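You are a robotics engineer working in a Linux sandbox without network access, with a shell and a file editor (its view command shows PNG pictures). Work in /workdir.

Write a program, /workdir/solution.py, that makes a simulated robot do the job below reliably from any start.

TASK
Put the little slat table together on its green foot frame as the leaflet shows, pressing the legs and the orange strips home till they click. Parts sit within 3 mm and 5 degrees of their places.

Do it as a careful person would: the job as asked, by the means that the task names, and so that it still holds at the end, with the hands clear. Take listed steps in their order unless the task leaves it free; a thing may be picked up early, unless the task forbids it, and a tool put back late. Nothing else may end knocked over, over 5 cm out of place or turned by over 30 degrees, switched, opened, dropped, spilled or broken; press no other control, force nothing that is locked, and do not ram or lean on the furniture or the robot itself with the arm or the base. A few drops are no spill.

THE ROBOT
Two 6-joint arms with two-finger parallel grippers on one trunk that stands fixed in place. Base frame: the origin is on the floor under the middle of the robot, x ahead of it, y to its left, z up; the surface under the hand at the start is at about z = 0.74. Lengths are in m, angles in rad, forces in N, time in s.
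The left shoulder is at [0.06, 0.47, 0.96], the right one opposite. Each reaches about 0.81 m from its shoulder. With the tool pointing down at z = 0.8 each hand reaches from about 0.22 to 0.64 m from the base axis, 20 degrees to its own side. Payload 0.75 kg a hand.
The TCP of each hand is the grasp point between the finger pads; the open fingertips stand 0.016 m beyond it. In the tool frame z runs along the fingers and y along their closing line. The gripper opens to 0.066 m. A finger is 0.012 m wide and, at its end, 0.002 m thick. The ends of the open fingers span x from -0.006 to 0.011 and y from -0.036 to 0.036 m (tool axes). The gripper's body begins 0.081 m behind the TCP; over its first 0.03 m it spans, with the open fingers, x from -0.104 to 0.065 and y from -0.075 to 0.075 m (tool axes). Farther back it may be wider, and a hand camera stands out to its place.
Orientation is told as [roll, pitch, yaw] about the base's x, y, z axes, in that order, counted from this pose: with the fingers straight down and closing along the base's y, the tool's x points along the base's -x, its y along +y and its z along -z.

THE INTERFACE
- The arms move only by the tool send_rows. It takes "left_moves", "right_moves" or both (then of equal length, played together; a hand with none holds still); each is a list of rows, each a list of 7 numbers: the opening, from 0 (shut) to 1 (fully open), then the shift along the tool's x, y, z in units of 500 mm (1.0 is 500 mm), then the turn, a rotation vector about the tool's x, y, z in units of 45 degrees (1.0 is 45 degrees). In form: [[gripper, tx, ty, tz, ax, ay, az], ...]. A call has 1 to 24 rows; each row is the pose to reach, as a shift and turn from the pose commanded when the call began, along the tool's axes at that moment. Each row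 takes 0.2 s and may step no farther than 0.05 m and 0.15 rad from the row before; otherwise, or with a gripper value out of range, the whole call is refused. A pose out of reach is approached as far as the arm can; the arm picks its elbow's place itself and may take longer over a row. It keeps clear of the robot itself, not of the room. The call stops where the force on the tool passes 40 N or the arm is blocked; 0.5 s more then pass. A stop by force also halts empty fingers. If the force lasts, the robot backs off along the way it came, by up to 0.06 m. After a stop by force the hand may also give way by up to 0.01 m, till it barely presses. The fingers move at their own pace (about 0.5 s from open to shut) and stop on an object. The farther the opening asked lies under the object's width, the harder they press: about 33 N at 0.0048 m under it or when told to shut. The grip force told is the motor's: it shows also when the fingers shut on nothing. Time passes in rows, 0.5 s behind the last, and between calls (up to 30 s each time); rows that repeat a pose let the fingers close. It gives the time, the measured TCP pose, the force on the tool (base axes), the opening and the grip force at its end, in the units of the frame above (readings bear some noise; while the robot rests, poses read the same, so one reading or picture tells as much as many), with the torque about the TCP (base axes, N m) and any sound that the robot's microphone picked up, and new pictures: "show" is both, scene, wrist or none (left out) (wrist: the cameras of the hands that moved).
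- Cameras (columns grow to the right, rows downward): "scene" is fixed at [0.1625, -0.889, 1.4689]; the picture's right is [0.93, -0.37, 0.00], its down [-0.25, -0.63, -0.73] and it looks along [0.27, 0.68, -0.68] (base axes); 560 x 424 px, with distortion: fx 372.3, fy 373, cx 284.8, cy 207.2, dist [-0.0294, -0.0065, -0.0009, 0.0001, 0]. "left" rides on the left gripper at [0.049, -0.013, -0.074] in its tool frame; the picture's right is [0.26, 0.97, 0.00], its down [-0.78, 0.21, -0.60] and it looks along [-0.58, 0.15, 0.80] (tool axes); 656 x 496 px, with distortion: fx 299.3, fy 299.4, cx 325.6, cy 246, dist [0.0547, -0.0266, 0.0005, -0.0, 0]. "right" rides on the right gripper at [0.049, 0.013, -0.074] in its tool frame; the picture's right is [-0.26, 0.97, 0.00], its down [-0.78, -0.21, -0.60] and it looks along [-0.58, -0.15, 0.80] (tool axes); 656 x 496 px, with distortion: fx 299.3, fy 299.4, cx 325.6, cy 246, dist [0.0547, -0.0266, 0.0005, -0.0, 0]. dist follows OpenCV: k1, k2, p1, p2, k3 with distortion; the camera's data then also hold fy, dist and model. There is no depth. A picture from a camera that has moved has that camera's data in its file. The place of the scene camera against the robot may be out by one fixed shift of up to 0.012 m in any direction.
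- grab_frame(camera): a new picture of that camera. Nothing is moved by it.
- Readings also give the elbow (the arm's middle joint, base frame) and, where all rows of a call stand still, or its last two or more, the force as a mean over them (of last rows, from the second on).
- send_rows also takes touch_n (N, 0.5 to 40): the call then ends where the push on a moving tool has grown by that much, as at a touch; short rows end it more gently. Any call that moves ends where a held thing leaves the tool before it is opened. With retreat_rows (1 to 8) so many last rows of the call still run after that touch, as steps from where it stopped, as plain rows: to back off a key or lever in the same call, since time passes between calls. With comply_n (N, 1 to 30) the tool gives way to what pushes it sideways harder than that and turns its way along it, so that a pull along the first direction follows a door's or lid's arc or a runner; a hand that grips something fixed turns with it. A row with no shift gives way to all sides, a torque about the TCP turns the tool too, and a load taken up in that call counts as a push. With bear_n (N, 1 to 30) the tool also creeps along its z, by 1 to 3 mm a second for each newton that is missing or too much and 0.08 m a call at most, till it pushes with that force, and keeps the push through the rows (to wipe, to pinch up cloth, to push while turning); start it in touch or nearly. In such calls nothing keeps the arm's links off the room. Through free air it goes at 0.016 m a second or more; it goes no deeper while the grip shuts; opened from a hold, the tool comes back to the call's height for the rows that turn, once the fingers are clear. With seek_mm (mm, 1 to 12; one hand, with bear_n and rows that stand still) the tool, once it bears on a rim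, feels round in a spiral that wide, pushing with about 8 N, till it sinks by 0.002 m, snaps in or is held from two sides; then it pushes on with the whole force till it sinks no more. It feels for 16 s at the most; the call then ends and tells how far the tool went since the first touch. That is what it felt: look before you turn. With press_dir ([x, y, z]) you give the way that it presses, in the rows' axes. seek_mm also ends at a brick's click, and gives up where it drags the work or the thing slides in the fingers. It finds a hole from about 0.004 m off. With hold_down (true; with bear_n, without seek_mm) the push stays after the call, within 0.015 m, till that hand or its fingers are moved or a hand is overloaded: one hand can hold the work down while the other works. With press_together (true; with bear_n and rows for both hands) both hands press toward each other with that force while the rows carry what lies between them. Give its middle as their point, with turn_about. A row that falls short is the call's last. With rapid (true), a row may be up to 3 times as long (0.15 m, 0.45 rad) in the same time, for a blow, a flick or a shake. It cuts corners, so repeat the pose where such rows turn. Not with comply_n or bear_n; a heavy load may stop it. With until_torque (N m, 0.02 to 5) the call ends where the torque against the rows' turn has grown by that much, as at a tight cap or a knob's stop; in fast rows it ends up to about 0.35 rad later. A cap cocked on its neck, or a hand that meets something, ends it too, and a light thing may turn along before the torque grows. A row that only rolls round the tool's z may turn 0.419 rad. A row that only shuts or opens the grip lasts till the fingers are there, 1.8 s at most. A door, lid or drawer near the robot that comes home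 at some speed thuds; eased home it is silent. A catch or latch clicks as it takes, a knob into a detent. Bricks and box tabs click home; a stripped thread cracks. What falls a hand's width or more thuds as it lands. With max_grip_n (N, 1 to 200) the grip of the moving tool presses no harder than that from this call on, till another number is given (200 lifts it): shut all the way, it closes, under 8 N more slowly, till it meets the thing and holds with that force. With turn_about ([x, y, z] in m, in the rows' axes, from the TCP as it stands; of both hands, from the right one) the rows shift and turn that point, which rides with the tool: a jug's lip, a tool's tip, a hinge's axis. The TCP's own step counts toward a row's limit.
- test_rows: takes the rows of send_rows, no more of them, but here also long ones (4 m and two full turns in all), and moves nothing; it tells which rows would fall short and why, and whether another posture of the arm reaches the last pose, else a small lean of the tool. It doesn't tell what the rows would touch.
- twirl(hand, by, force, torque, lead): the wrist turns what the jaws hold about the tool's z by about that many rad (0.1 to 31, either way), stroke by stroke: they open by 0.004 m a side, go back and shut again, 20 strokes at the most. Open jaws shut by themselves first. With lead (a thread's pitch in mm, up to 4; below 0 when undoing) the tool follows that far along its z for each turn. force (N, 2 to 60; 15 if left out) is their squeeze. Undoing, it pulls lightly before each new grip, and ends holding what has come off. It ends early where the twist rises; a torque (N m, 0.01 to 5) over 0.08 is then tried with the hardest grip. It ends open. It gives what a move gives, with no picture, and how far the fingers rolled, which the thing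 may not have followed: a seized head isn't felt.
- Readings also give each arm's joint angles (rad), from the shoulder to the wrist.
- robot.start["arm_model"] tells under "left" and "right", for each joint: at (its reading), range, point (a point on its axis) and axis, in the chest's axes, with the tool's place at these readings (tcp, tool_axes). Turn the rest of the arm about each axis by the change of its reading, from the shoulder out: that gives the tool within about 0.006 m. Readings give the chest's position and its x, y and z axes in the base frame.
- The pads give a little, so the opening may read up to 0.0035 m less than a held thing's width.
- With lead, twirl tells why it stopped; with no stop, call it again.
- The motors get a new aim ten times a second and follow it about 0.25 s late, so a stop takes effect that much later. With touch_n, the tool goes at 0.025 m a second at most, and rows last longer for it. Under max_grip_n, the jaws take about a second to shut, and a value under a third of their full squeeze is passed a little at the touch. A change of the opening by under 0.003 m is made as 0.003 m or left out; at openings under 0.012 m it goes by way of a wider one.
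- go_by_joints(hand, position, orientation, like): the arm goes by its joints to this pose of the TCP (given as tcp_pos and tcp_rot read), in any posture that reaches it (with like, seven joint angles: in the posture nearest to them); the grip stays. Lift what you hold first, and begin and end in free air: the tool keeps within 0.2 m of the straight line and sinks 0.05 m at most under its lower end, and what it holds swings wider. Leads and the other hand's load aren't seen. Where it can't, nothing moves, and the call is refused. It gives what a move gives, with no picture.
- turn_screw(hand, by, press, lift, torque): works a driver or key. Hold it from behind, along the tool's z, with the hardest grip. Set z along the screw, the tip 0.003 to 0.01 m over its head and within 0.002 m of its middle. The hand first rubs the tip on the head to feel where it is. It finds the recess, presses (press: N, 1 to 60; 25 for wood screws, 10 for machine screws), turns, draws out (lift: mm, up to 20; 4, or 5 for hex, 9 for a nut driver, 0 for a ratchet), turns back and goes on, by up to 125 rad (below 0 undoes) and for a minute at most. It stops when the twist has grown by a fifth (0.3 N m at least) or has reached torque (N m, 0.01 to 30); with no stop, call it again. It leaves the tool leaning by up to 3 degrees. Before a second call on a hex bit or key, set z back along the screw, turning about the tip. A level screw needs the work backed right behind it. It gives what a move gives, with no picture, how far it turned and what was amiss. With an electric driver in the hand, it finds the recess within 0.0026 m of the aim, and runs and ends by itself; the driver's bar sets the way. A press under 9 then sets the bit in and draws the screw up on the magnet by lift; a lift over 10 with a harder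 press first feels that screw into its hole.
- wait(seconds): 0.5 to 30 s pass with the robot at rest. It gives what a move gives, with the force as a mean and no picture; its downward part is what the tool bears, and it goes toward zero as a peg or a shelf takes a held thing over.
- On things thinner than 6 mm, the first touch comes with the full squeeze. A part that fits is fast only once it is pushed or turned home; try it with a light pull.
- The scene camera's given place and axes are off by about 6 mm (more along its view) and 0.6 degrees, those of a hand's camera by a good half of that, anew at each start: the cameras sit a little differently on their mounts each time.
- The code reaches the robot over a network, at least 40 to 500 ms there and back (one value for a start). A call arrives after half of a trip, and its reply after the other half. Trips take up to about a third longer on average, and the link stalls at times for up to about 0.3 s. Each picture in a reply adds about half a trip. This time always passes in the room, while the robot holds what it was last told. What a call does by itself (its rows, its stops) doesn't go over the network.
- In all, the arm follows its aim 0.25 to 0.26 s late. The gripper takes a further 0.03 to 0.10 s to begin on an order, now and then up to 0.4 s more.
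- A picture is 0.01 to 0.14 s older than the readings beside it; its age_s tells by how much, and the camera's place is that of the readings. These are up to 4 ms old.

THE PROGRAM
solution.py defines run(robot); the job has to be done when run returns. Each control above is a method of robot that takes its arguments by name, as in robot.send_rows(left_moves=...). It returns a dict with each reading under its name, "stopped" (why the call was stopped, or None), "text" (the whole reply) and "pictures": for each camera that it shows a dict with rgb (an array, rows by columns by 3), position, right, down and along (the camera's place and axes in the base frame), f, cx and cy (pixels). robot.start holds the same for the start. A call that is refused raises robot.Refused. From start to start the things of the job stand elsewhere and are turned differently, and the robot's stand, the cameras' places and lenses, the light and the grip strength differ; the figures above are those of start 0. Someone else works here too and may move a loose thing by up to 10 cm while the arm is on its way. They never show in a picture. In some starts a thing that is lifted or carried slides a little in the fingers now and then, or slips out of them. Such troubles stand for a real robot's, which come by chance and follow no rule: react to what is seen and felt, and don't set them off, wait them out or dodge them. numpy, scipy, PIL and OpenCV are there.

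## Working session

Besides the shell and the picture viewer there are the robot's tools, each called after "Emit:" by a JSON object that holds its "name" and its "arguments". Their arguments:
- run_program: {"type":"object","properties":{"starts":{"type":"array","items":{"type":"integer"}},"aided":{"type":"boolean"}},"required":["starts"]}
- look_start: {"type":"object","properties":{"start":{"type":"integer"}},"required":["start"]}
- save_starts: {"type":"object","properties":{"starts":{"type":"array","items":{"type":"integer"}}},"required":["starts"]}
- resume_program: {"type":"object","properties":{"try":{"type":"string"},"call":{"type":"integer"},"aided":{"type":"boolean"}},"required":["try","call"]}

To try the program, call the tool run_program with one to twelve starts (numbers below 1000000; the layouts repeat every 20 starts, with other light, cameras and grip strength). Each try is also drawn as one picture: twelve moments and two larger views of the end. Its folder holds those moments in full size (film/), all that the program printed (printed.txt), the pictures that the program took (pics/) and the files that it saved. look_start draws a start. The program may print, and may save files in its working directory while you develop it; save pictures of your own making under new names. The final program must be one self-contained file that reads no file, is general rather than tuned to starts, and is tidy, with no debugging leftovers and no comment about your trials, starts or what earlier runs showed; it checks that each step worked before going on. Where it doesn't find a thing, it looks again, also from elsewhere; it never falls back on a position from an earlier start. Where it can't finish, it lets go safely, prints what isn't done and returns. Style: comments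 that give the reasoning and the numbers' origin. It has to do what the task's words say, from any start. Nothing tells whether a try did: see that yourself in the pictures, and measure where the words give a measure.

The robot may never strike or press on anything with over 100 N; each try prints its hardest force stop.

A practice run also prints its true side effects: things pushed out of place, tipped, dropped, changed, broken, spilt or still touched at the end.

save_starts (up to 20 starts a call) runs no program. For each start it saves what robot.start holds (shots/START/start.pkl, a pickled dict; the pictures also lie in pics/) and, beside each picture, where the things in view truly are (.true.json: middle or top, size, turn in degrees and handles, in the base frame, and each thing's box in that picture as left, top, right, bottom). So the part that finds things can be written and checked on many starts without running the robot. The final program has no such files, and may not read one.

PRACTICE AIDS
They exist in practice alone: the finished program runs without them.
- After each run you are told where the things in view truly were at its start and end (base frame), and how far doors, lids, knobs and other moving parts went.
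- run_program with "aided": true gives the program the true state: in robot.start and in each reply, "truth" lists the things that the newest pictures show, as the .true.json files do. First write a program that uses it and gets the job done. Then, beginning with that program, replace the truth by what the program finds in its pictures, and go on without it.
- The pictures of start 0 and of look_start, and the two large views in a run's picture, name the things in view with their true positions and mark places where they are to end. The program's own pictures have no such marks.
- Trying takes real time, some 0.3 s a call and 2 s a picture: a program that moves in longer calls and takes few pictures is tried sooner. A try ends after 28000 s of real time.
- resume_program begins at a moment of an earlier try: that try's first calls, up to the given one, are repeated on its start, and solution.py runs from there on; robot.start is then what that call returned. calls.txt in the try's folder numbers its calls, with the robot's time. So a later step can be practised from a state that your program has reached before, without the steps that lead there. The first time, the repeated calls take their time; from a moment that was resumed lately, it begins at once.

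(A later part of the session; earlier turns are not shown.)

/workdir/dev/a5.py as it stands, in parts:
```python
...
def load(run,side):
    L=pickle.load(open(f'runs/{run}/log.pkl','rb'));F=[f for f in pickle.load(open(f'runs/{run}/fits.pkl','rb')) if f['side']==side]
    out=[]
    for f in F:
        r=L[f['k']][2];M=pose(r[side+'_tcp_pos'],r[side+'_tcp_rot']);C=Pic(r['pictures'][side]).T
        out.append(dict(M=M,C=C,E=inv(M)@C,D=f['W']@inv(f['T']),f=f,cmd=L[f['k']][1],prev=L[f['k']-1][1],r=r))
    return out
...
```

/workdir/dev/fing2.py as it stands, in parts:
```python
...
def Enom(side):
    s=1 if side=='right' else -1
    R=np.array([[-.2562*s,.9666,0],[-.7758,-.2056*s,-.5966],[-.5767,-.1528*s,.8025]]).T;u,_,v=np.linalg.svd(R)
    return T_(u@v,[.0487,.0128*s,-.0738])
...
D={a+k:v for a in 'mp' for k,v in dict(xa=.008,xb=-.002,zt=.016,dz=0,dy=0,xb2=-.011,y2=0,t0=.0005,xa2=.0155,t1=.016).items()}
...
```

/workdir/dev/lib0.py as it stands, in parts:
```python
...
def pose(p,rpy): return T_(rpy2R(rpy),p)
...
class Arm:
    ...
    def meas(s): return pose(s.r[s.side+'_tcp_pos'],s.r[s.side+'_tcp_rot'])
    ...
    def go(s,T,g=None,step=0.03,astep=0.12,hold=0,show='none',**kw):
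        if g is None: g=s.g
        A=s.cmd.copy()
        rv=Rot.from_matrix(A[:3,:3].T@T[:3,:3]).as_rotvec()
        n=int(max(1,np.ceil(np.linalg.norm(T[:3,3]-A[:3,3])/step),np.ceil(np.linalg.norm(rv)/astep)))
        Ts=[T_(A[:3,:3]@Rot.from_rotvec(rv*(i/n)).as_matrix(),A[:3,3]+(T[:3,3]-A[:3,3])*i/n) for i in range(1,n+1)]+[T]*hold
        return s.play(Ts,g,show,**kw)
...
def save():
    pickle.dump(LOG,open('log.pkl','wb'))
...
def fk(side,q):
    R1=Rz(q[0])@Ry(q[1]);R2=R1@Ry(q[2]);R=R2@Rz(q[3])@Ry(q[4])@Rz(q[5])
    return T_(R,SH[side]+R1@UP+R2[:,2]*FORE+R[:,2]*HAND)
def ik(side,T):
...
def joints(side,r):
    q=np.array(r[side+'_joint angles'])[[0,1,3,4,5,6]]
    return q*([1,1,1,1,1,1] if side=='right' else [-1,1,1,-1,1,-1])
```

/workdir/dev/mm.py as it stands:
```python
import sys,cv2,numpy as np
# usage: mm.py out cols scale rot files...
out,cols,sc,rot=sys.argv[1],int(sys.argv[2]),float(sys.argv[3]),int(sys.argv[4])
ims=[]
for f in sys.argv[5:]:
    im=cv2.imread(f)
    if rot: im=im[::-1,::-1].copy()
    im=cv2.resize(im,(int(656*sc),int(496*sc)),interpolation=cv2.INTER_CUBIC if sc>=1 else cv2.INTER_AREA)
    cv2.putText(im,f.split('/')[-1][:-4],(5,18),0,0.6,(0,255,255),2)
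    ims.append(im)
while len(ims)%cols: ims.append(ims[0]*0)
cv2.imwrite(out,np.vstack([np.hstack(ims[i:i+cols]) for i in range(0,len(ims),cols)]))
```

```bash
cd /workdir; head -c 3500 runs/007_start5/printed.txt; ls runs/007_start5/pics; P=runs/007_start5/pics; python dev/mm.py v/a.png 3 1 0 $(ls $P/*right.png | tail -n +2 | head -6)
```

```text
hover None [ 0.3268 -0.0458  0.8531] (array([ 1.8, -2.8,  3.1]), array([-0.4 , -0.01, -0.03])) [-3.3, -6.0, 0.6] None 0.0659 0.1 5.3
{'stopped': None, 'text': 'right hand would fall short: row 2 (row 2: joint 2 at its end (1 is at the shoulder); short by 0.297 m and 0.0 rad; no clear posture reaches the last pose from here)', 'right hand would fall short': 'row 2 (row 2: joint 2 at its end (1 is at the shoulder); short by 0.297 m and 0.0 rad; no clear posture reaches the last pose from here)', 'truth': [{'name': 'foot frame', 'centre': [0.325, -0.043, 0.757], 'size': [0.216, 0.2, 0.034], 'yaw': 1.0, 'tilt': 0, 'foot_top_z': [0.74, 0.774]}, {'name': 'pegged rail', 'centre': [0.278, -0.187, 0.754], 'size': [0.022, 0.204, 0.028], 'yaw': -99.0, 'tilt': 0, 'foot_top_z': [0.74, 0.768]}, {'name': 'pegged rail', 'centre': [0.31, -0.354, 0.754], 'size': [0.022, 0.204, 0.028], 'yaw': -88.0, 'tilt': 0, 'foot_top_z': [0.74, 0.768]}, {'name': 'dark slat', 'centre': [0.406, 0.377, 0.756], 'size': [0.24, 0.03, 0.008], 'yaw': 1.0, 'tilt': 0, 'foot_top_z': [0.752, 0.76]}, {'name': 'pale slat', 'centre': [0.406, 0.427, 0.756], 'size': [0.24, 0.03, 0.008], 'yaw': 1.0, 'tilt': 0, 'foot_top_z': [0.752, 0.76]}, {'name': 'pale slat', 'centre': [0.407, 0.327, 0.756], 'size': [0.24, 0.03, 0.008], 'yaw': 1.0, 'tilt': 0, 'foot_top_z': [0.752, 0.76]}, {'name': 'pale slat', 'centre': [0.408, 0.277, 0.756], 'size': [0.24, 0.03, 0.008], 'yaw': 1.0, 'tilt':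 0, 'foot_top_z': [0.752, 0.76]}, {'name': 'pale slat', 'centre': [0.409, 0.177, 0.756], 'size': [0.24, 0.03, 0.008], 'yaw': 1.0, 'tilt': 0, 'foot_top_z': [0.752, 0.76]}, {'name': 'dark slat', 'centre': [0.408, 0.227, 0.756], 'size': [0.24, 0.03, 0.008], 'yaw': 1.0, 'tilt': 0, 'foot_top_z': [0.752, 0.76]}, {'name': 'table leg', 'centre': [0.496, -0.215, 0.797], 'size': [0.016, 0.016, 0.102], 'yaw': -88.0, 'tilt': 0, 'foot_top_z': [0.746, 0.848]}, {'name': 'table leg', 'centre': [0.497, -0.265, 0.797], 'size': [0.016, 0.016, 0.102], 'yaw': -88.0, 'tilt': 0, 'foot_top_z': [0.746, 0.848]}, {'name': 'table leg', 'centre': [0.499, -0.315, 0.797], 'size': [0.016, 0.016, 0.102], 'yaw': -88.0, 'tilt': 0, 'foot_top_z': [0.746, 0.848]}, {'name': 'table leg', 'centre': [0.5, -0.365, 0.797], 'size': [0.016, 0.016, 0.102], 'yaw': -88.0, 'tilt': 0, 'foot_top_z': [0.746, 0.848]}, {'name': 'keeper strip', 'centre': [0.305, -0.275, 0.746], 'size': [0.018, 0.204, 0.012], 'yaw': -96.0, 'tilt': 0, 'foot_top_z': [0.74, 0.752]}, {'name': 'keeper strip', 'centre': [0.367, -0.495, 0.746], 'size': [0.018, 0.204, 0.012], 'yaw': -75.0, 'tilt': 0, 'foot_top_z': [0.74, 0.752]}, {'name': 'slat rest', 'centre': [0.407, 0.302, 0.746], 'size': [0.29, 0.136, 0.012], 'yaw': -89.0, 'tilt': 0, 'foot_top_z': [0.74, 0.752]}], 'pictures': {}}
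low None [ 0.3287 -0.0426  0.7959] (array([3.7, 0.4, 5.9]), array([ 0.41, -0.51,  0.09])) [0.1, -0.3, 2.6] None 0.0659 0.0 7.3
STOPPED stopped in row 12 (right hand): the force on the tool changed by as much as was asked; the commanded pose now lies on the row's line, as far along as the tool got
touch stopped in row 12 (right hand): the force on the tool changed by as much as was asked; the commanded pose now lies on the row's line, as far along as the tool got [ 0.3288 -0.0418  0.7582] (array([ 3.8,  1.2, 23.2]), array([ 0.29, -0.45,  0.09])) [0.0, 0.0, 3.4] None 0.0656 0.1 10.8
time_s: 10.8
left_tcp_pos: [0.33, 0.3994, 1.0188]
left_tcp_rot: [-0.014, 0.004, 0.004]
left_ft_force: [2.2, -1.1, 1.2]
left_torque: [0.05,000_left.json
000_left.png
000_right.json
000_right.png
000_scene.json
000_scene.png
002_right.json
002_right.png
005_right.json
005_right.png
009_right.json
009_right.png
010_right.json
010_right.png
012_right.json
012_right.png
012_scene.json
012_scene.png
013_right.json
013_right.png
013_scene.json
013_scene.png
017_right.json
017_right.png
```

View /workdir/v/a.png

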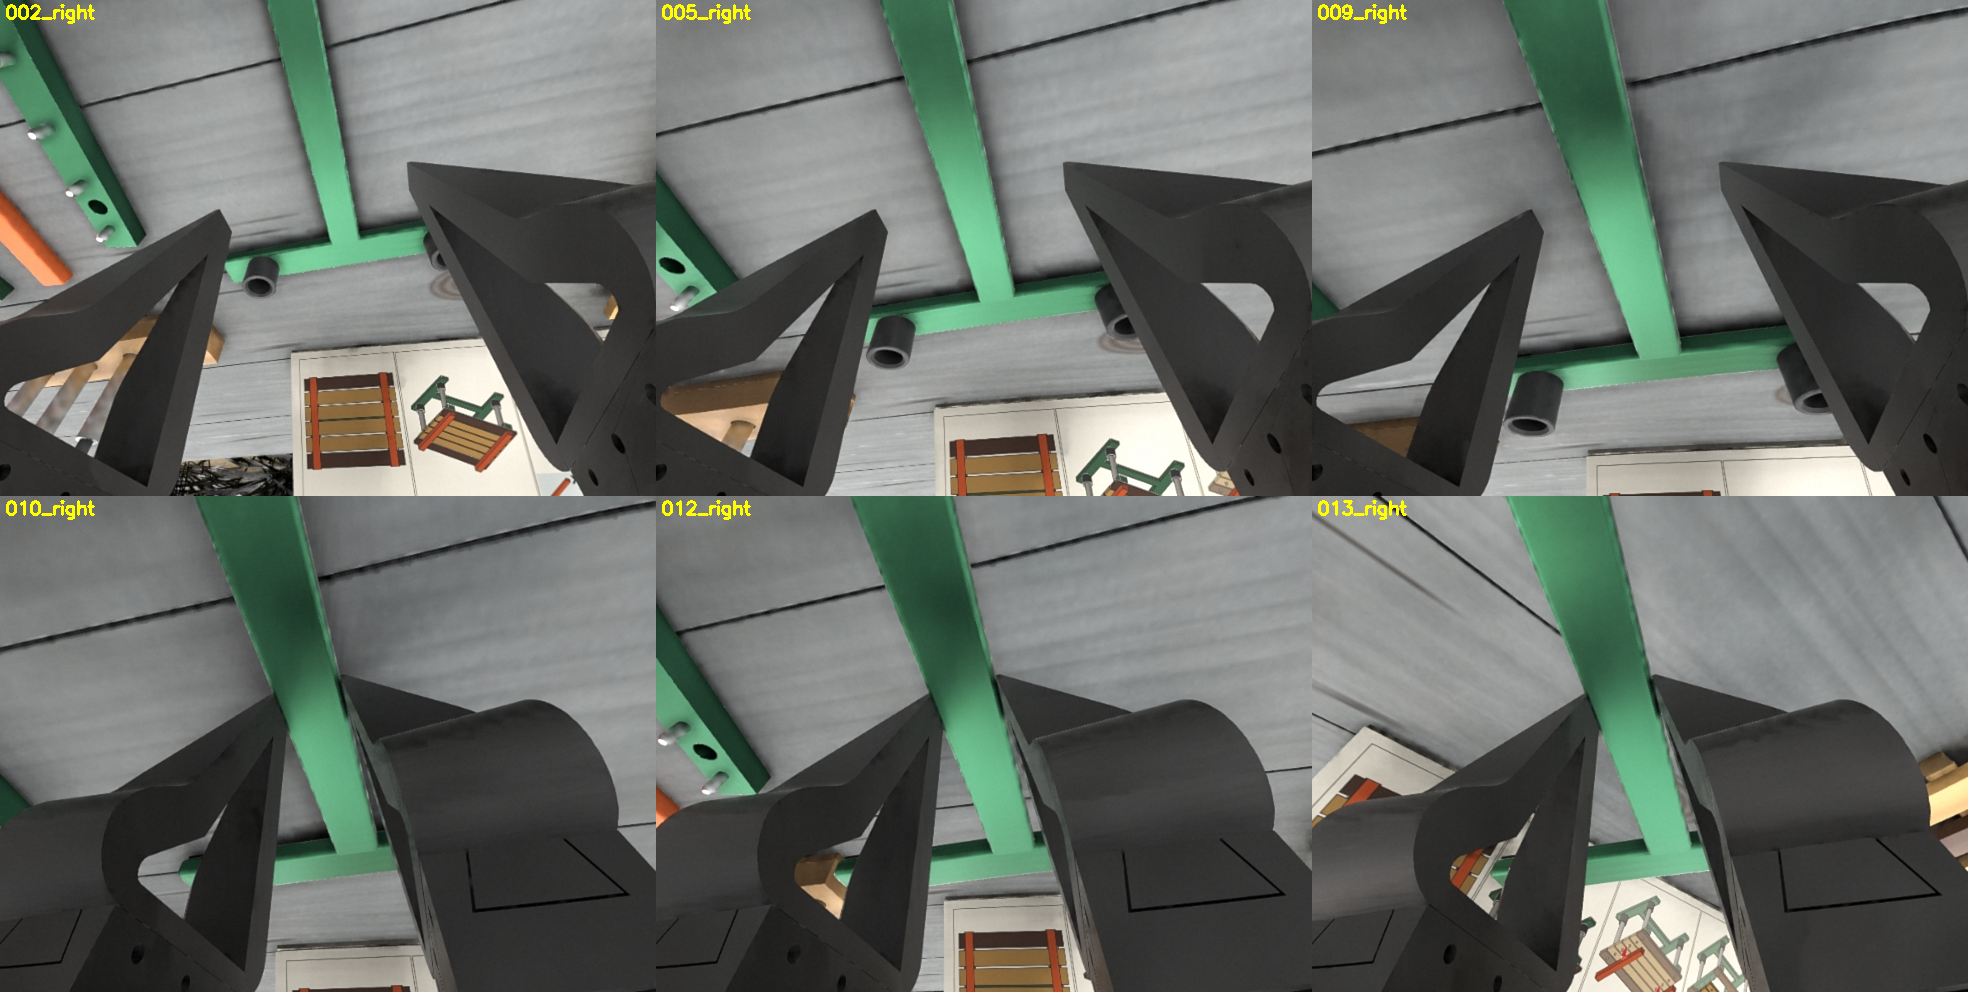

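```bash
cd /workdir; python dev/mm.py v/a.png 4 0.75 0 $(for s in 1 3 4 5 7 8 11 13 14 15 16 18; do cp shots/$s/pics/000_scene.png /tmp/s$s.png; echo /tmp/s$s.png; done); grep -l leaflet -r shots/*/pics/*.json | head; grep -o "'name': 'leaflet[^}]*}" -r runs/*/printed.txt | sort | uniq | head
```

```text
(no output)
```

View /workdir/v/a.png

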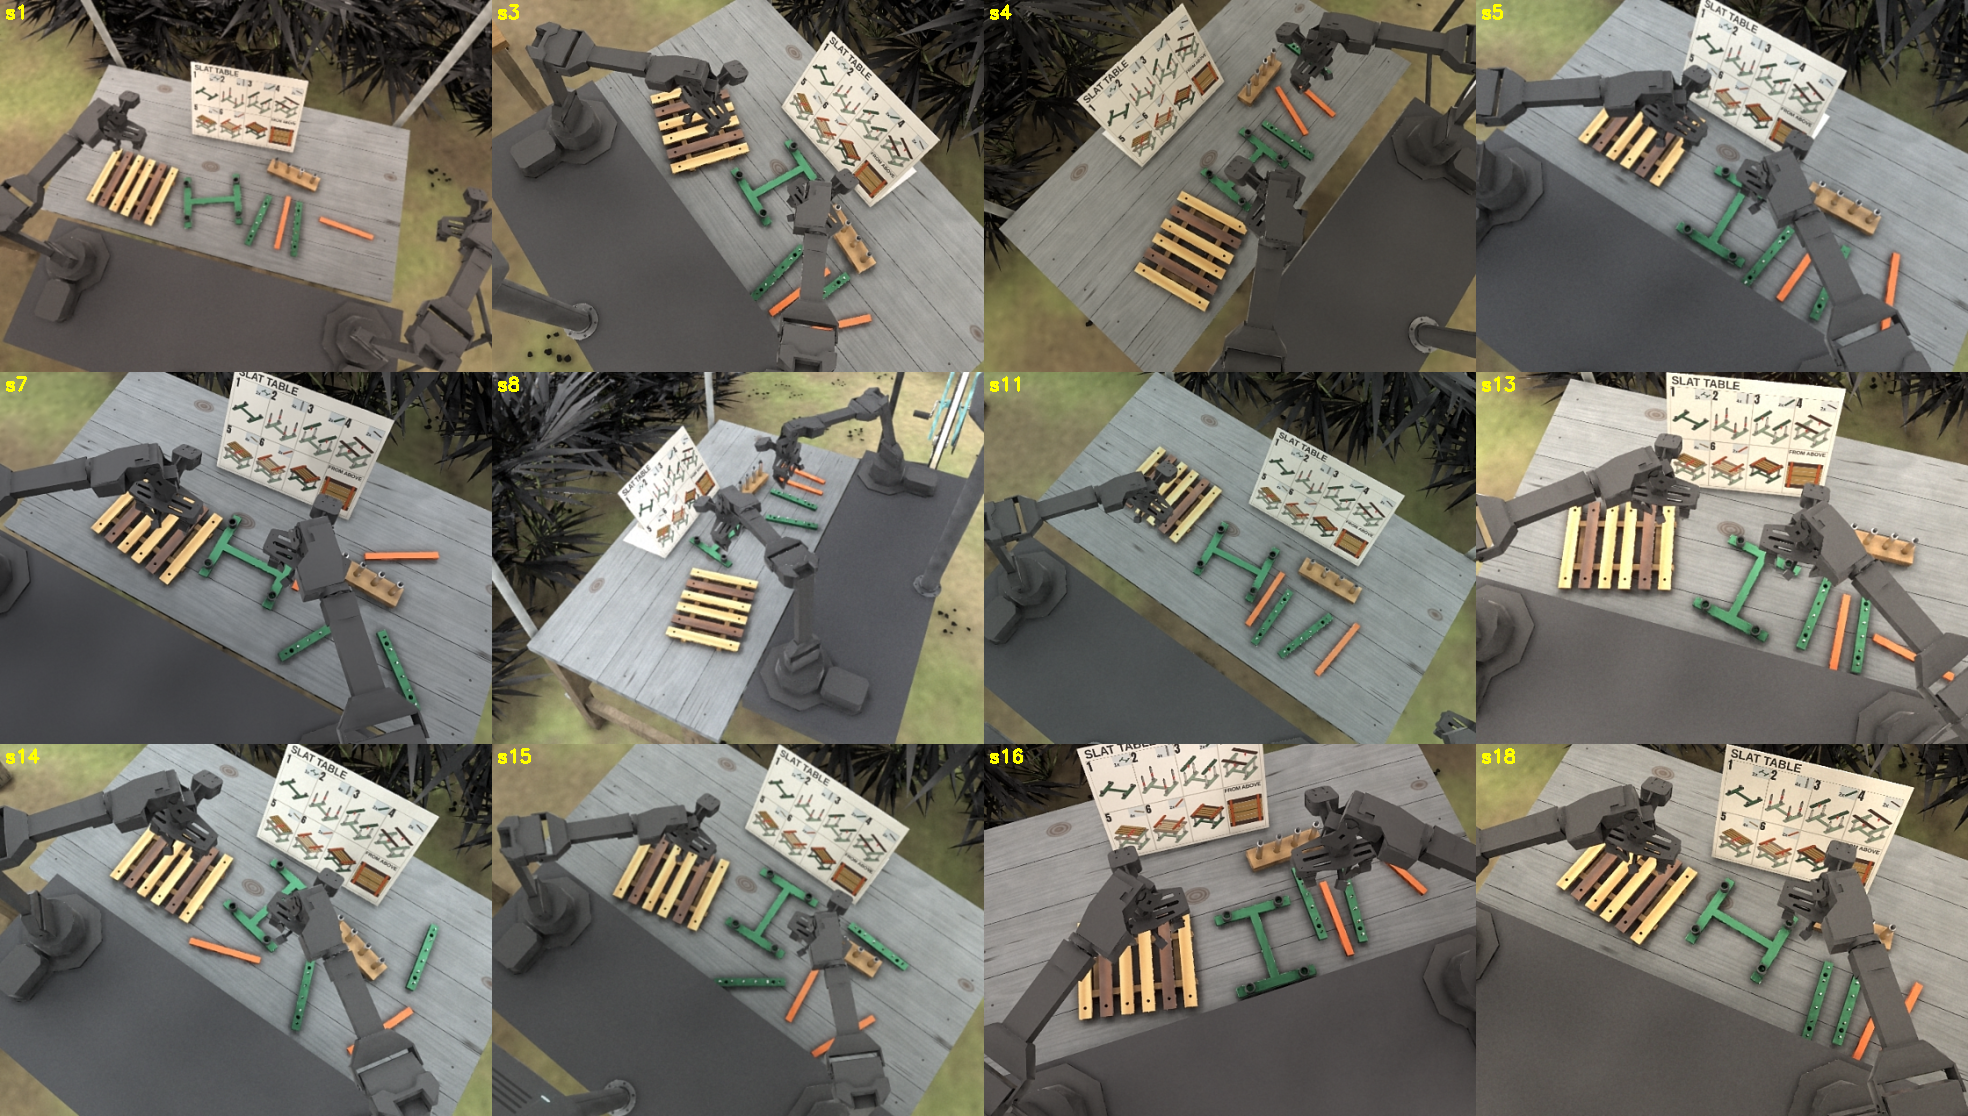

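```bash
cd /workdir; cat > dev/k1.py <<'EOF'
import sys;sys.path.insert(0,'dev')
from fing2 import *
def jac(side,q):
    T=fk(side,q);J=np.zeros((6,6))
    for j in range(6):
        U=fk(side,q+np.eye(6)[j]*1e-6);J[:3,j]=(U[:3,3]-T[:3,3])/1e-6;J[3:,j]=Rot.from_matrix(U[:3,:3]@T[:3,:3].T).as_rotvec()/1e-6
    return J
for run in ['004_start0','004_start20','005_start9','005_start19','006_start19','006_start16']:
    L=pickle.load(open(f'runs/{run}/log.pkl','rb'))
    for side in ['right','left']:
        X=[];Y=[];N=[];E=[];C=[]
        for s,cmd,r in L:
            if s!=side: continue
            if 'out of reach' in r['text']: break
            q=joints(side,r);qc=ik(side,cmd)
            if qc is None: break
            W=np.r_[r.get(side+'_mean force',r[side+'_ft_force']),r[side+'_torque']]
            X.append(q-qc);Y.append(jac(side,q).T@W);M=pose(r[side+'_tcp_pos'],r[side+'_tcp_rot']);N.append(ik(side,M)-q)
            if side in r['pictures']:
                P=Pic(r['pictures'][side]).T;D=inv(M)@P@inv(Enom(side));E.append(np.r_[D[:3,3],Rot.from_matrix(D[:3,:3]).as_rotvec()]);D=inv(fk(side,q))@P@inv(Enom(side));C.append(np.r_[D[:3,3],Rot.from_matrix(D[:3,:3]).as_rotvec()])
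        X=np.array(X);Y=np.array(Y)
        if len(X)<15: continue
        print(run,side,len(X))
        k=[np.polyfit(X[:,j],Y[:,j],1) for j in range(6)]
        print('  K',np.array([a[0] for a in k]),'lag at 0 torque',np.array([-a[1]/a[0]*1000 for a in k]),'corr',np.array([np.corrcoef(X[:,j],Y[:,j])[0,1] for j in range(6)]))
        print('  lag 10/90',np.percentile(X,10,0)*1000,np.percentile(X,90,0)*1000)
        if E: print('  tcp vs cam',np.mean(E,0)*1000,np.std(E,0)*1000,' fk(q) vs cam',np.mean(C,0)*1000,np.std(C,0)*1000)
EOF
python dev/k1.py
```

```text
004_start0 right 121
  K [13.72 33.91 76.79 10.37 28.48  5.78] lag at 0 torque [ 2.19  2.12 -3.85  1.07  1.57 -1.61] corr [0.31 0.46 0.59 0.36 0.22 0.61]
  lag 10/90 [ -5.96  -4.47 -16.33  -6.75  -5.81  -8.54] [ 5.86 21.21 11.24  7.    9.65  7.36]
004_start20 right 121
  K [21.28 33.79 97.39  8.91 23.67  7.1 ] lag at 0 torque [ 1.04  0.85 -2.74 -0.73  3.41 -1.02] corr [0.37 0.48 0.69 0.32 0.15 0.71]
  lag 10/90 [ -4.81  -5.91 -13.69  -7.    -3.2   -8.45] [ 6.46 21.84 10.36  5.03  9.52  7.89]
005_start9 right 47
  K [ 50.69 -40.21  96.82  -0.    20.87   7.23] lag at 0 torque [  -0.96    8.     -3.16 1551.37   -8.35   -0.63] corr [ 0.51 -0.59  0.51 -0.    0.09  0.8 ]
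  lag 10/90 [ -6.25  -8.77 -11.79  -6.95  -5.68  -8.51] [ 5.36 13.91 12.75  3.39  7.82  9.67]
  tcp vs cam [-0.25  0.25 -0.05  0.64  0.24  0.46] [0.21 0.16 0.19 0.78 0.74 0.58]  fk(q) vs cam [-0.32  0.28  0.03  0.74 -0.54  1.23] [0.27 0.26 0.32 1.   1.08 0.77]
005_start9 left 49
  K [37.07 -9.29 55.48  1.42 25.31  5.72] lag at 0 torque [ -1.84  35.67 -10.5    0.73 -10.25  -2.42] corr [ 0.39 -0.15  0.43  0.05  0.14  0.72]
  lag 10/90 [ -6.28  -6.71 -10.17  -3.05  -2.77 -11.73] [ 4.79 19.33 11.97  9.    7.12  6.87]
  tcp vs cam [-0.24 -0.66  0.12  0.86 -0.51  0.71] [0.4  0.3  0.16 0.74 0.86 0.7 ]  fk(q) vs cam [-0.32 -0.72  0.13  0.96 -1.35 -0.1 ] [0.53 0.38 0.33 0.95 0.9  0.8 ]
005_start19 right 47
  K [ 38.34 -39.7  114.63   2.13 -55.25   6.74] lag at 0 torque [ 1.31 18.08 -8.9   4.31 12.9  -0.39] corr [ 0.33 -0.58  0.66  0.07 -0.19  0.67]
  lag 10/90 [ -5.65 -10.05 -24.22  -7.89  -2.84  -6.66] [ 6.58 26.13 13.77  2.   13.51 10.57]
  tcp vs cam [ 0.15 -0.08 -0.15  0.2   0.22 -1.26] [0.16 0.28 0.14 0.82 0.76 0.64]  fk(q) vs cam [ 0.05 -0.1  -0.16  0.29 -0.62 -0.36] [0.32 0.4  0.33 0.93 0.86 1.01]
005_start19 left 48
  K [ 27.94 -15.45 155.27   0.74 -45.96   5.93] lag at 0 torque [-1.19 23.02 -1.66  4.45  6.25  0.55] corr [ 0.24 -0.36  0.76  0.03 -0.16  0.72]
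  lag 10/90 [ -4.11  -7.36 -11.94   1.77  -2.55  -7.99] [ 4.79 18.91 10.03  9.94  7.29  6.21]
  tcp vs cam [-0.15  0.48  0.16  0.25 -0.39 -0.95] [0.46 0.22 0.16 0.77 0.79 0.65]  fk(q) vs cam [-0.31  0.48  0.07  0.4  -1.36 -1.65] [0.48 0.35 0.32 0.87 1.22 0.99]
006_start19 left 28
  K [  9.35  15.12 102.59   2.41 -35.59   5.09] lag at 0 torque [ -0.09  -0.96  -1.44 -15.02   2.01   4.99] corr [ 0.25  0.26  0.75  0.1  -0.25  0.73]
  lag 10/90 [ -2.09 -10.09 -10.38 -14.74  -6.45  -1.85] [ 5.88 11.87 10.54 -4.64  6.96 14.25]
  tcp vs cam [-0.7   0.14 -0.06  0.6   0.   -0.47] [0.32 0.31 0.1  0.48 0.63 0.66]  fk(q) vs cam [-0.77 -0.01 -0.14  1.01 -1.18 -1.31] [0.31 0.4  0.32 0.44 0.78 0.56]
006_start16 left 28
  K [13.2  19.11 67.44  1.08 -6.96  6.2 ] lag at 0 torque [  0.48  11.16   3.18 -16.23 -15.17   3.87] corr [ 0.3   0.29  0.59  0.06 -0.06  0.66]
  lag 10/90 [ -2.73 -10.12 -11.5  -21.74  -7.37  -2.35] [ 8.5  15.97 13.13 -3.16 10.12 14.38]
  tcp vs cam [ 0.08 -0.91  0.32  0.28  0.12  1.72] [0.51 0.31 0.19 0.61 0.68 0.56]  fk(q) vs cam [ 0.03 -0.83  0.54 -0.03 -0.73  0.66] [0.41 0.38 0.16 0.44 0.53 0.56]
```

```bash
cd /workdir; cat > dev/k2.py <<'EOF'
import sys;sys.path.insert(0,'dev')
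from fing2 import *
np.set_printoptions(precision=1)
L=pickle.load(open(f'runs/005_start9/log.pkl','rb'));side='right'
Q=[];QC=[]
for s,cmd,r in L:
    if s!=side: continue
    M=pose(r[side+'_tcp_pos'],r[side+'_tcp_rot']);q=ik(side,M);Q.append(q)
    if side in r['pictures']:
        qc=ik(side,Pic(r['pictures'][side]).T@inv(Enom(side)));QC.append(qc)
        print((q-qc)*1000,(joints(side,r)-qc)*1000,r['pictures'][side]['age_s'])
for name,A in (('tcp',Q),('cam',QC)):
  A=np.array(A)
  for j in range(3):
    st=np.linspace(.0005,.003,20000);c=np.abs(np.exp(2j*np.pi*A[:,j][None]/st[:,None]).mean(1));print(name,j,len(A),st[c.argmax()]*1000,c.max())
print(r['pictures'].keys(), [x[2]['pictures'] for x in L if x[2]['pictures']][0]['right'].keys())
print({k:v for k,v in [x[2]['pictures'] for x in L if x[2]['pictures']][0]['right'].items() if k!='rgb'})
EOF
python dev/k2.py
```

```text
[-1.3 -1.   1.7  1.5 -0.1 -2.2] [-1.3 -2.6  3.8  0.7 -1.4 -2.5] 0.07
[-0.5 -1.7  3.7  1.1 -2.4  0.1] [-0.1 -2.4  5.7  1.  -4.6 -0.2] 0.066
[ 0.  -1.3  3.1  0.5 -2.7 -1.4] [-0.6 -1.7  2.6  0.4 -1.6 -1.8] 0.077
[-1.9 -1.3  1.6  2.3 -0.6 -3.4] [-1.4 -1.3  0.9  2.  -0.3 -2.3] 0.076
[ 0.6 -2.   3.3 -0.8 -1.8 -0.1] [-0.5 -3.8  6.8  2.6 -2.5 -2.4] 0.07
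[-0.1 -2.8  5.3  1.2 -3.9 -1.5] [-0.6 -3.   4.9  1.8 -2.3 -2.8] 0.088
[-0.2 -1.1  2.7  0.  -2.1 -0.9] [-1.2 -0.7  1.2  0.5 -0.8 -3. ] 0.07
[-1.6 -0.5  1.7  4.9 -2.4 -6.2] [-2.1 -0.7  0.3  2.1 -1.3 -5.3] 0.071
[-0.9 -2.   3.6  1.  -2.8 -2.4] [-1.3 -1.5  1.2  0.1 -0.8 -2.6] 0.091
[-1.2 -1.7  2.8  2.3 -2.4 -3.7] [-0.9 -0.4  0.9  0.8 -1.2 -2.3] 0.072
[-0.7 -2.   3.   0.5 -2.5 -0.4] [-1.6 -1.5  2.1  0.8 -1.5 -2.2] 0.071
[-0.6 -0.2  0.  -0.1 -0.7 -0.6] [-1.6 -0.8  0.9 -0.2 -0.5 -2.1] 0.082
[-0.3 -2.5  6.   0.2 -4.3 -3.1] [ 0.1 -1.1  3.9  2.6 -1.6 -2.5] 0.067
[-0.6 -2.2  3.7  0.3 -3.1 -0.4] [-1.4 -1.8  2.5  0.5 -0.2 -1.9] 0.082
[-0.3 -5.5 10.1  0.6 -5.2 -0.3] [ 0.1 -4.6  9.5  1.3 -4.1 -0.6] 0.093
[-0.2 -1.7  4.  -0.2 -2.7 -0. ] [-0.6 -2.1  4.6  2.1 -2.6 -0.8] 0.09
[-1.9 -0.3  0.1  1.1  1.4 -2.5] [-2.2  0.9 -0.2  0.7  1.8 -3.4] 0.072
[-0.6 -0.4  1.1  0.2 -1.2 -1.6] [-0.7 -1.4  1.9 -0.8 -1.6 -2.3] 0.093
[ 0.3 -4.   8.1  0.  -5.4  1.2] [-0.6 -3.4  6.7  1.1 -3.5 -1.8] 0.066
[-0.5 -1.   0.8 -0.2  0.7 -0.1] [ 0.3 -1.1  0.9  1.2 -1.2 -3.1] 0.068
[ 0.1 -1.   2.2 -0.7 -1.4  1.5] [-0.8 -0.9  1.6 -0.  -2.9  0.1] 0.086
[-0.3 -2.4  6.2  0.5 -5.9 -0.2] [-0.  -1.8  3.2  1.2 -1.6 -2.3] 0.075
[-1.4  0.2  0.1  0.9  1.9 -3.2] [-0.9 -0.7  2.  -0.1  1.6 -2.8] 0.079
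[-0.9 -0.7  2.6  0.1 -1.7 -2.2] [-1.2 -0.5 -0.2 -0.4  0.4 -3. ] 0.088
[-0.7 -3.5  7.5  1.3 -5.2 -0.1] [-0.6 -3.6  7.4  2.1 -4.1 -0.8] 0.094
[-0.3 -4.6  8.8  0.9 -5.6  0.7] [-0.9 -3.5  8.3  1.6 -5.  -0.8] 0.072
[-1.  -2.2  4.   0.9 -2.8 -1. ] [-0.7 -1.9  5.2  1.6 -1.6 -3.3] 0.095
[-0.8 -2.9  4.4  0.7 -2.3 -1.5] [-0.5 -1.6  4.1  1.4 -2.3 -1.8] 0.081
[-0.2 -2.5  4.2  0.8 -1.7 -0.8] [-1.2 -2.5  4.8  1.5 -1.4 -1.4] 0.088
[-0.5 -0.4  1.5  0.6 -0.8 -1.4] [ 0.1 -2.1  3.   1.3 -1.8 -2.4] 0.097
[-0.4 -0.3  1.8  0.9 -1.1 -1.5] [-1.  -1.2  2.4  1.7 -3.  -1.6] 0.094
[-0.6 -0.9  3.1  1.3 -2.7 -1.8] [-0.9 -1.5  3.3  1.6 -1.6 -1.5] 0.067
[-0.8 -1.8  3.7  1.2 -2.2 -2. ] [-0.9 -2.   2.8  1.5 -1.6 -1.6] 0.096
[ 0.2 -2.7  4.2 -0.5 -3.2 -0.7] [ 0.6 -2.1  2.5  1.3 -1.3 -2.3] 0.083
[-0.4 -2.1  4.6  1.6 -3.4 -2. ] [-0.1 -1.7  3.   1.6 -1.2 -3. ] 0.079
[-1.   0.3 -0.9  0.8  0.8 -2.8] [-1.3 -1.   2.1  1.6  0.5 -2.7] 0.085
[-1.  -1.6  3.5  0.8 -3.3 -1.9] [-1.3 -1.1  2.7  1.5 -1.2 -2.8] 0.071
[-0.5 -1.9  3.7 -0.4 -2.8 -1.5] [-0.3 -1.4  3.1  1.6 -3.3 -3.2] 0.078
[ 0.1 -3.   5.3 -0.4 -3.2 -0.7] [-0.7 -2.3  4.3  1.6 -2.4 -2.5] 0.074
[-0.  -2.1  3.5  0.5 -1.2 -1.2] [-0.8 -2.6  3.   1.7 -1.2 -2.7] 0.09
[-0.1 -0.7  2.3 -0.1 -1.5 -1.2] [-1.1 -2.2  2.1  1.6 -2.1 -3.1] 0.077
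[-0.1 -2.   3.7  0.1 -2.3 -0.4] [-1.1 -2.3  2.5  1.7 -2.5 -3.1] 0.093
[-0.6 -1.8  4.1  0.6 -4.4 -0.7] [-0.3 -0.5  3.4  1.8 -2.7 -3.2] 0.079
tcp 0 47 2.9038701935096753 0.4600525792738918
tcp 1 47 1.1535326766338314 0.43178403294166035
tcp 2 47 1.1877843892194608 0.498123323155793
cam 0 43 2.3988449422471123 0.41510779129529013
cam 1 43 2.9637481874093705 0.4496860092296863
cam 2 43 0.5138756937846892 0.426761196365432
dict_keys([]) dict_keys(['position', 'right', 'down', 'along', 'f', 'cx', 'cy', 'fy', 'dist', 'model', 'age_s', 'rgb'])
{'position': array([ 0.4, -0.1,  0.9]), 'right': array([-1. ,  0.2,  0.1]), 'down': array([0.2, 0.7, 0.7]), 'along': array([ 0.1,  0.7, -0.7]), 'f': 299.3, 'cx': 325.6, 'cy': 246.0, 'fy': 299.4, 'dist': array([ 0.1, -0. ,  0. , -0. ,  0. ]), 'model': 'radial', 'age_s': 0.07}
```

```bash
cd /workdir; cat > dev/e6.py <<'EOF'
def run(robot):
    R=Arm(robot,'right');L=Arm(robot,'left')
    def st(A,t):
        s=A.side;print(t,A.r['stopped'],np.round(A.r[s+'_tcp_pos'],4),np.round((ik(s,A.meas())-ik(s,A.cmd))*1000),A.r.get(s+'_mean force'),A.r[s+'_torque'],round(A.r['time_s'],1))
    L.go(pose([0.33,0.4,1.02],[0,0,0]))
    for p,rpy in [([0.47,-0.48,0.80],[0,0,0]),([0.52,-0.06,0.80],[0,-0.4,0.7])]:
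        R.go(pose(np.add(p,[0,0,0.12]),rpy),g=0)
        R.go(pose(p,rpy),hold=1);st(R,'hover')
        for z in np.arange(0.765,0.70,-0.005):
            T=R.cmd.copy();T[2,3]=z;R.go(T,step=0.005);R.go(T,hold=1);st(R,round(z,3))
            if R.r['stopped'] or R.r['right_mean force'][2]>27: break
        R.go(pose(np.add(p,[0,0,0.12]),rpy),hold=1);st(R,'up')
    R.go(pose([0.40,-0.03,0.93],[0,0,0.9]),g=1)
    for yaw in (0.9,0.,1.57,-0.8):
        R.go(pose([0.40,-0.03,0.93],[0,0,yaw]),g=1)
        L.go(pose([0.40,0.22,0.98],[0,-0.85,-1.57]),hold=1,show='both')
    L.go(pose([0.33,0.4,1.02],[0,0,0]))
    for A,s in((R,-1),(L,1)):
        for p,rpy in [([0.26,0.15*s,0.95],[0,0.6,0]),([0.3,0.25*s,0.93],[0,0.6,-0.6*s]),([0.27,0.2*s,0.9],[0,0.3,-1.57*s])]:
            A.go(pose(p,rpy),hold=1,show='wrist')
        A.go(pose([0.33,0.4*s,1.02],[0,0,0]))
    save()
EOF
cat dev/lib0.py dev/e6.py > solution.py
```

```text
(no output)
```

Emit:
{"name": "run_program", "arguments": {"starts": [5]}}

```text
start 5: the program ran to its end; ended at 104 s after 51 calls; force stops 0; side effects: none; picture: runs/008_start5/film.png
truly, at the start (base frame, m): foot frame middle [0.325, -0.043, 0.757], turned 1.0 degrees; pegged rail middle [0.278, -0.187, 0.754], turned -99.0 degrees; pegged rail middle [0.31, -0.354, 0.754], turned -88.0 degrees; dark slat middle [0.406, 0.377, 0.756], turned 1.0 degrees; pale slat middle [0.406, 0.427, 0.756], turned 1.0 degrees; pale slat middle [0.407, 0.327, 0.756], turned 1.0 degrees; pale slat middle [0.408, 0.277, 0.756], turned 1.0 degrees; pale slat middle [0.409, 0.177, 0.756], turned 1.0 degrees; dark slat middle [0.408, 0.227, 0.756], turned 1.0 degrees; table leg middle [0.496, -0.215, 0.797], turned -88.0 degrees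; table leg middle [0.497, -0.265, 0.797], turned -88.0 degrees; table leg middle [0.499, -0.315, 0.797], turned -88.0 degrees; table leg middle [0.5, -0.365, 0.797], turned -88.0 degrees; keeper strip middle [0.305, -0.275, 0.746], turned -96.0 degrees; keeper strip middle [0.367, -0.495, 0.746], turned -75.0 degrees; leg holder middle [0.498, -0.29, 0.753], turned -88.0 degrees
truly, at the end (base frame, m): foot frame middle [0.325, -0.043, 0.757], turned 1.0 degrees; pegged rail middle [0.278, -0.187, 0.754], turned -99.0 degrees; pegged rail middle [0.31, -0.354, 0.754], turned -88.0 degrees; dark slat middle [0.406, 0.377, 0.756], turned 1.0 degrees; pale slat middle [0.406, 0.427, 0.756], turned 1.0 degrees; pale slat middle [0.407, 0.327, 0.756], turned 1.0 degrees; pale slat middle [0.408, 0.277, 0.756], turned 1.0 degrees; pale slat middle [0.409, 0.177, 0.756], turned 1.0 degrees; dark slat middle [0.408, 0.227, 0.756], turned 1.0 degrees; table leg middle [0.496, -0.215, 0.797], turned -88.0 degrees; table leg middle [0.497, -0.265, 0.797], turned -88.0 degrees; table leg middle [0.499, -0.315, 0.797], turned -88.0 degrees; table leg middle [0.5, -0.365, 0.797], turned -88.0 degrees; keeper strip middle [0.305, -0.275, 0.746], turned -96.0 degrees; keeper strip middle [0.367, -0.495, 0.746], turned -74.0 degrees; slat rest middle [0.407, 0.302, 0.746], turned -89.0 degrees
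hover None [ 0.4714 -0.4755  0.8032] [ 4. -5. -5. 19.  7. -6.] None [-0.01, 0.05, 0.0] 8.1
0.765 None [ 0.4722 -0.4755  0.7686] [ 4. -5. -7. 21. 10. -7.] [-1.71, -0.16, 5.38] [-0.05, 0.05, -0.03] 11.8
0.76 None [ 0.4726 -0.4756  0.7684] [  4. -18.  -6.  21.  17.  -8.] [-6.39, 0.13, 17.11] [0.0, 0.39, 0.0] 14.2
0.755 None [ 0.4747 -0.476   0.7681] [  3. -29.  -6.  21.  18.  -9.] [-8.29, -0.85, 24.22] [-0.04, 0.41, -0.03] 16.7
0.75 None [ 0.4771 -0.4763  0.768 ] [  2. -40.  -6.  22.  19. -11.] [-9.05, -0.96, 28.98] [-0.04, 0.43, 0.0] 19.2
up None [ 0.4651 -0.475   0.9084] [ 4. 17. 17. 18. -6. -8.] None [0.05, -0.02, -0.05] 21.4
hover None [ 0.5213 -0.0574  0.8057] [ -0.  -2. -15.   9.  12.  -4.] None [0.0, 0.08, -0.05] 27.1
0.765 None [ 0.5213 -0.0576  0.7704] [ -0.  -4. -11.   8.  10.  -7.] [0.46, 0.31, 1.99] [0.02, 0.05, -0.04] 30.8
0.76 None [ 0.5205 -0.0583  0.7643] [ -0.  -3. -10.  10.  13. -10.] [-1.65, -1.84, 1.96] [-0.02, 0.06, -0.01] 33.3
0.755 None [ 0.5207 -0.0583  0.7599] [-0. -5. -7.  9.  9. -9.] [-0.63, -0.91, 1.99] [-0.04, 0.09, 0.01] 35.8
0.75 None [ 0.5211 -0.058   0.7592] [  0. -13.  -6.   6.  14.  -5.] [-6.96, -6.19, 8.92] [-0.09, 0.14, 0.03] 38.2
0.745 None [ 0.5217 -0.0574  0.759 ] [ -0. -21.  -8.   8.  22.  -9.] [-10.92, -9.87, 14.65] [-0.24, 0.24, 0.05] 40.7
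0.74 None [ 0.5231 -0.0563  0.759 ] [  0. -29.  -9.   6.  24.  -6.] [-12.56, -11.53, 18.92] [-0.25, 0.32, -0.02] 43.2
0.735 None [ 0.5244 -0.055   0.7588] [  0. -35. -14.   7.  29.  -9.] [-14.41, -13.33, 22.71] [-0.29, 0.36, 0.03] 45.6
0.73 None [ 0.5259 -0.0537  0.759 ] [ -0. -44. -12.   8.  26. -10.] [-14.79, -13.26, 25.29] [-0.35, 0.39, 0.02] 48.1
0.725 None [ 0.5278 -0.052   0.759 ] [  0. -49. -17.   7.  29. -10.] [-15.21, -14.14, 27.57] [-0.31, 0.45, 0.03] 50.7
up None [ 0.5192 -0.0603  0.9034] [ -1.  35. -18.   4.  17.   2.] None [0.01, -0.07, -0.04] 53.1
```

```bash
cd /workdir; P=runs/008_start5/pics; ls $P/*.png | tr '\n' ' '; python dev/mm.py v/a.png 2 1 1 $(ls $P/*left.png | tail -n +2 | head -4); python dev/mm.py v/b.png 3 1 0 $(ls $P/*left.png | tail -n 3) $(ls $P/*right.png | tail -n 3)
```

```text
runs/008_start5/pics/000_left.png runs/008_start5/pics/000_right.png runs/008_start5/pics/000_scene.png runs/008_start5/pics/045_left.png runs/008_start5/pics/045_scene.png runs/008_start5/pics/047_left.png runs/008_start5/pics/047_scene.png runs/008_start5/pics/049_left.png runs/008_start5/pics/049_scene.png runs/008_start5/pics/052_left.png runs/008_start5/pics/052_scene.png runs/008_start5/pics/054_right.png runs/008_start5/pics/056_right.png runs/008_start5/pics/057_right.png runs/008_start5/pics/060_left.png runs/008_start5/pics/062_left.png runs/008_start5/pics/063_left.png 
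```

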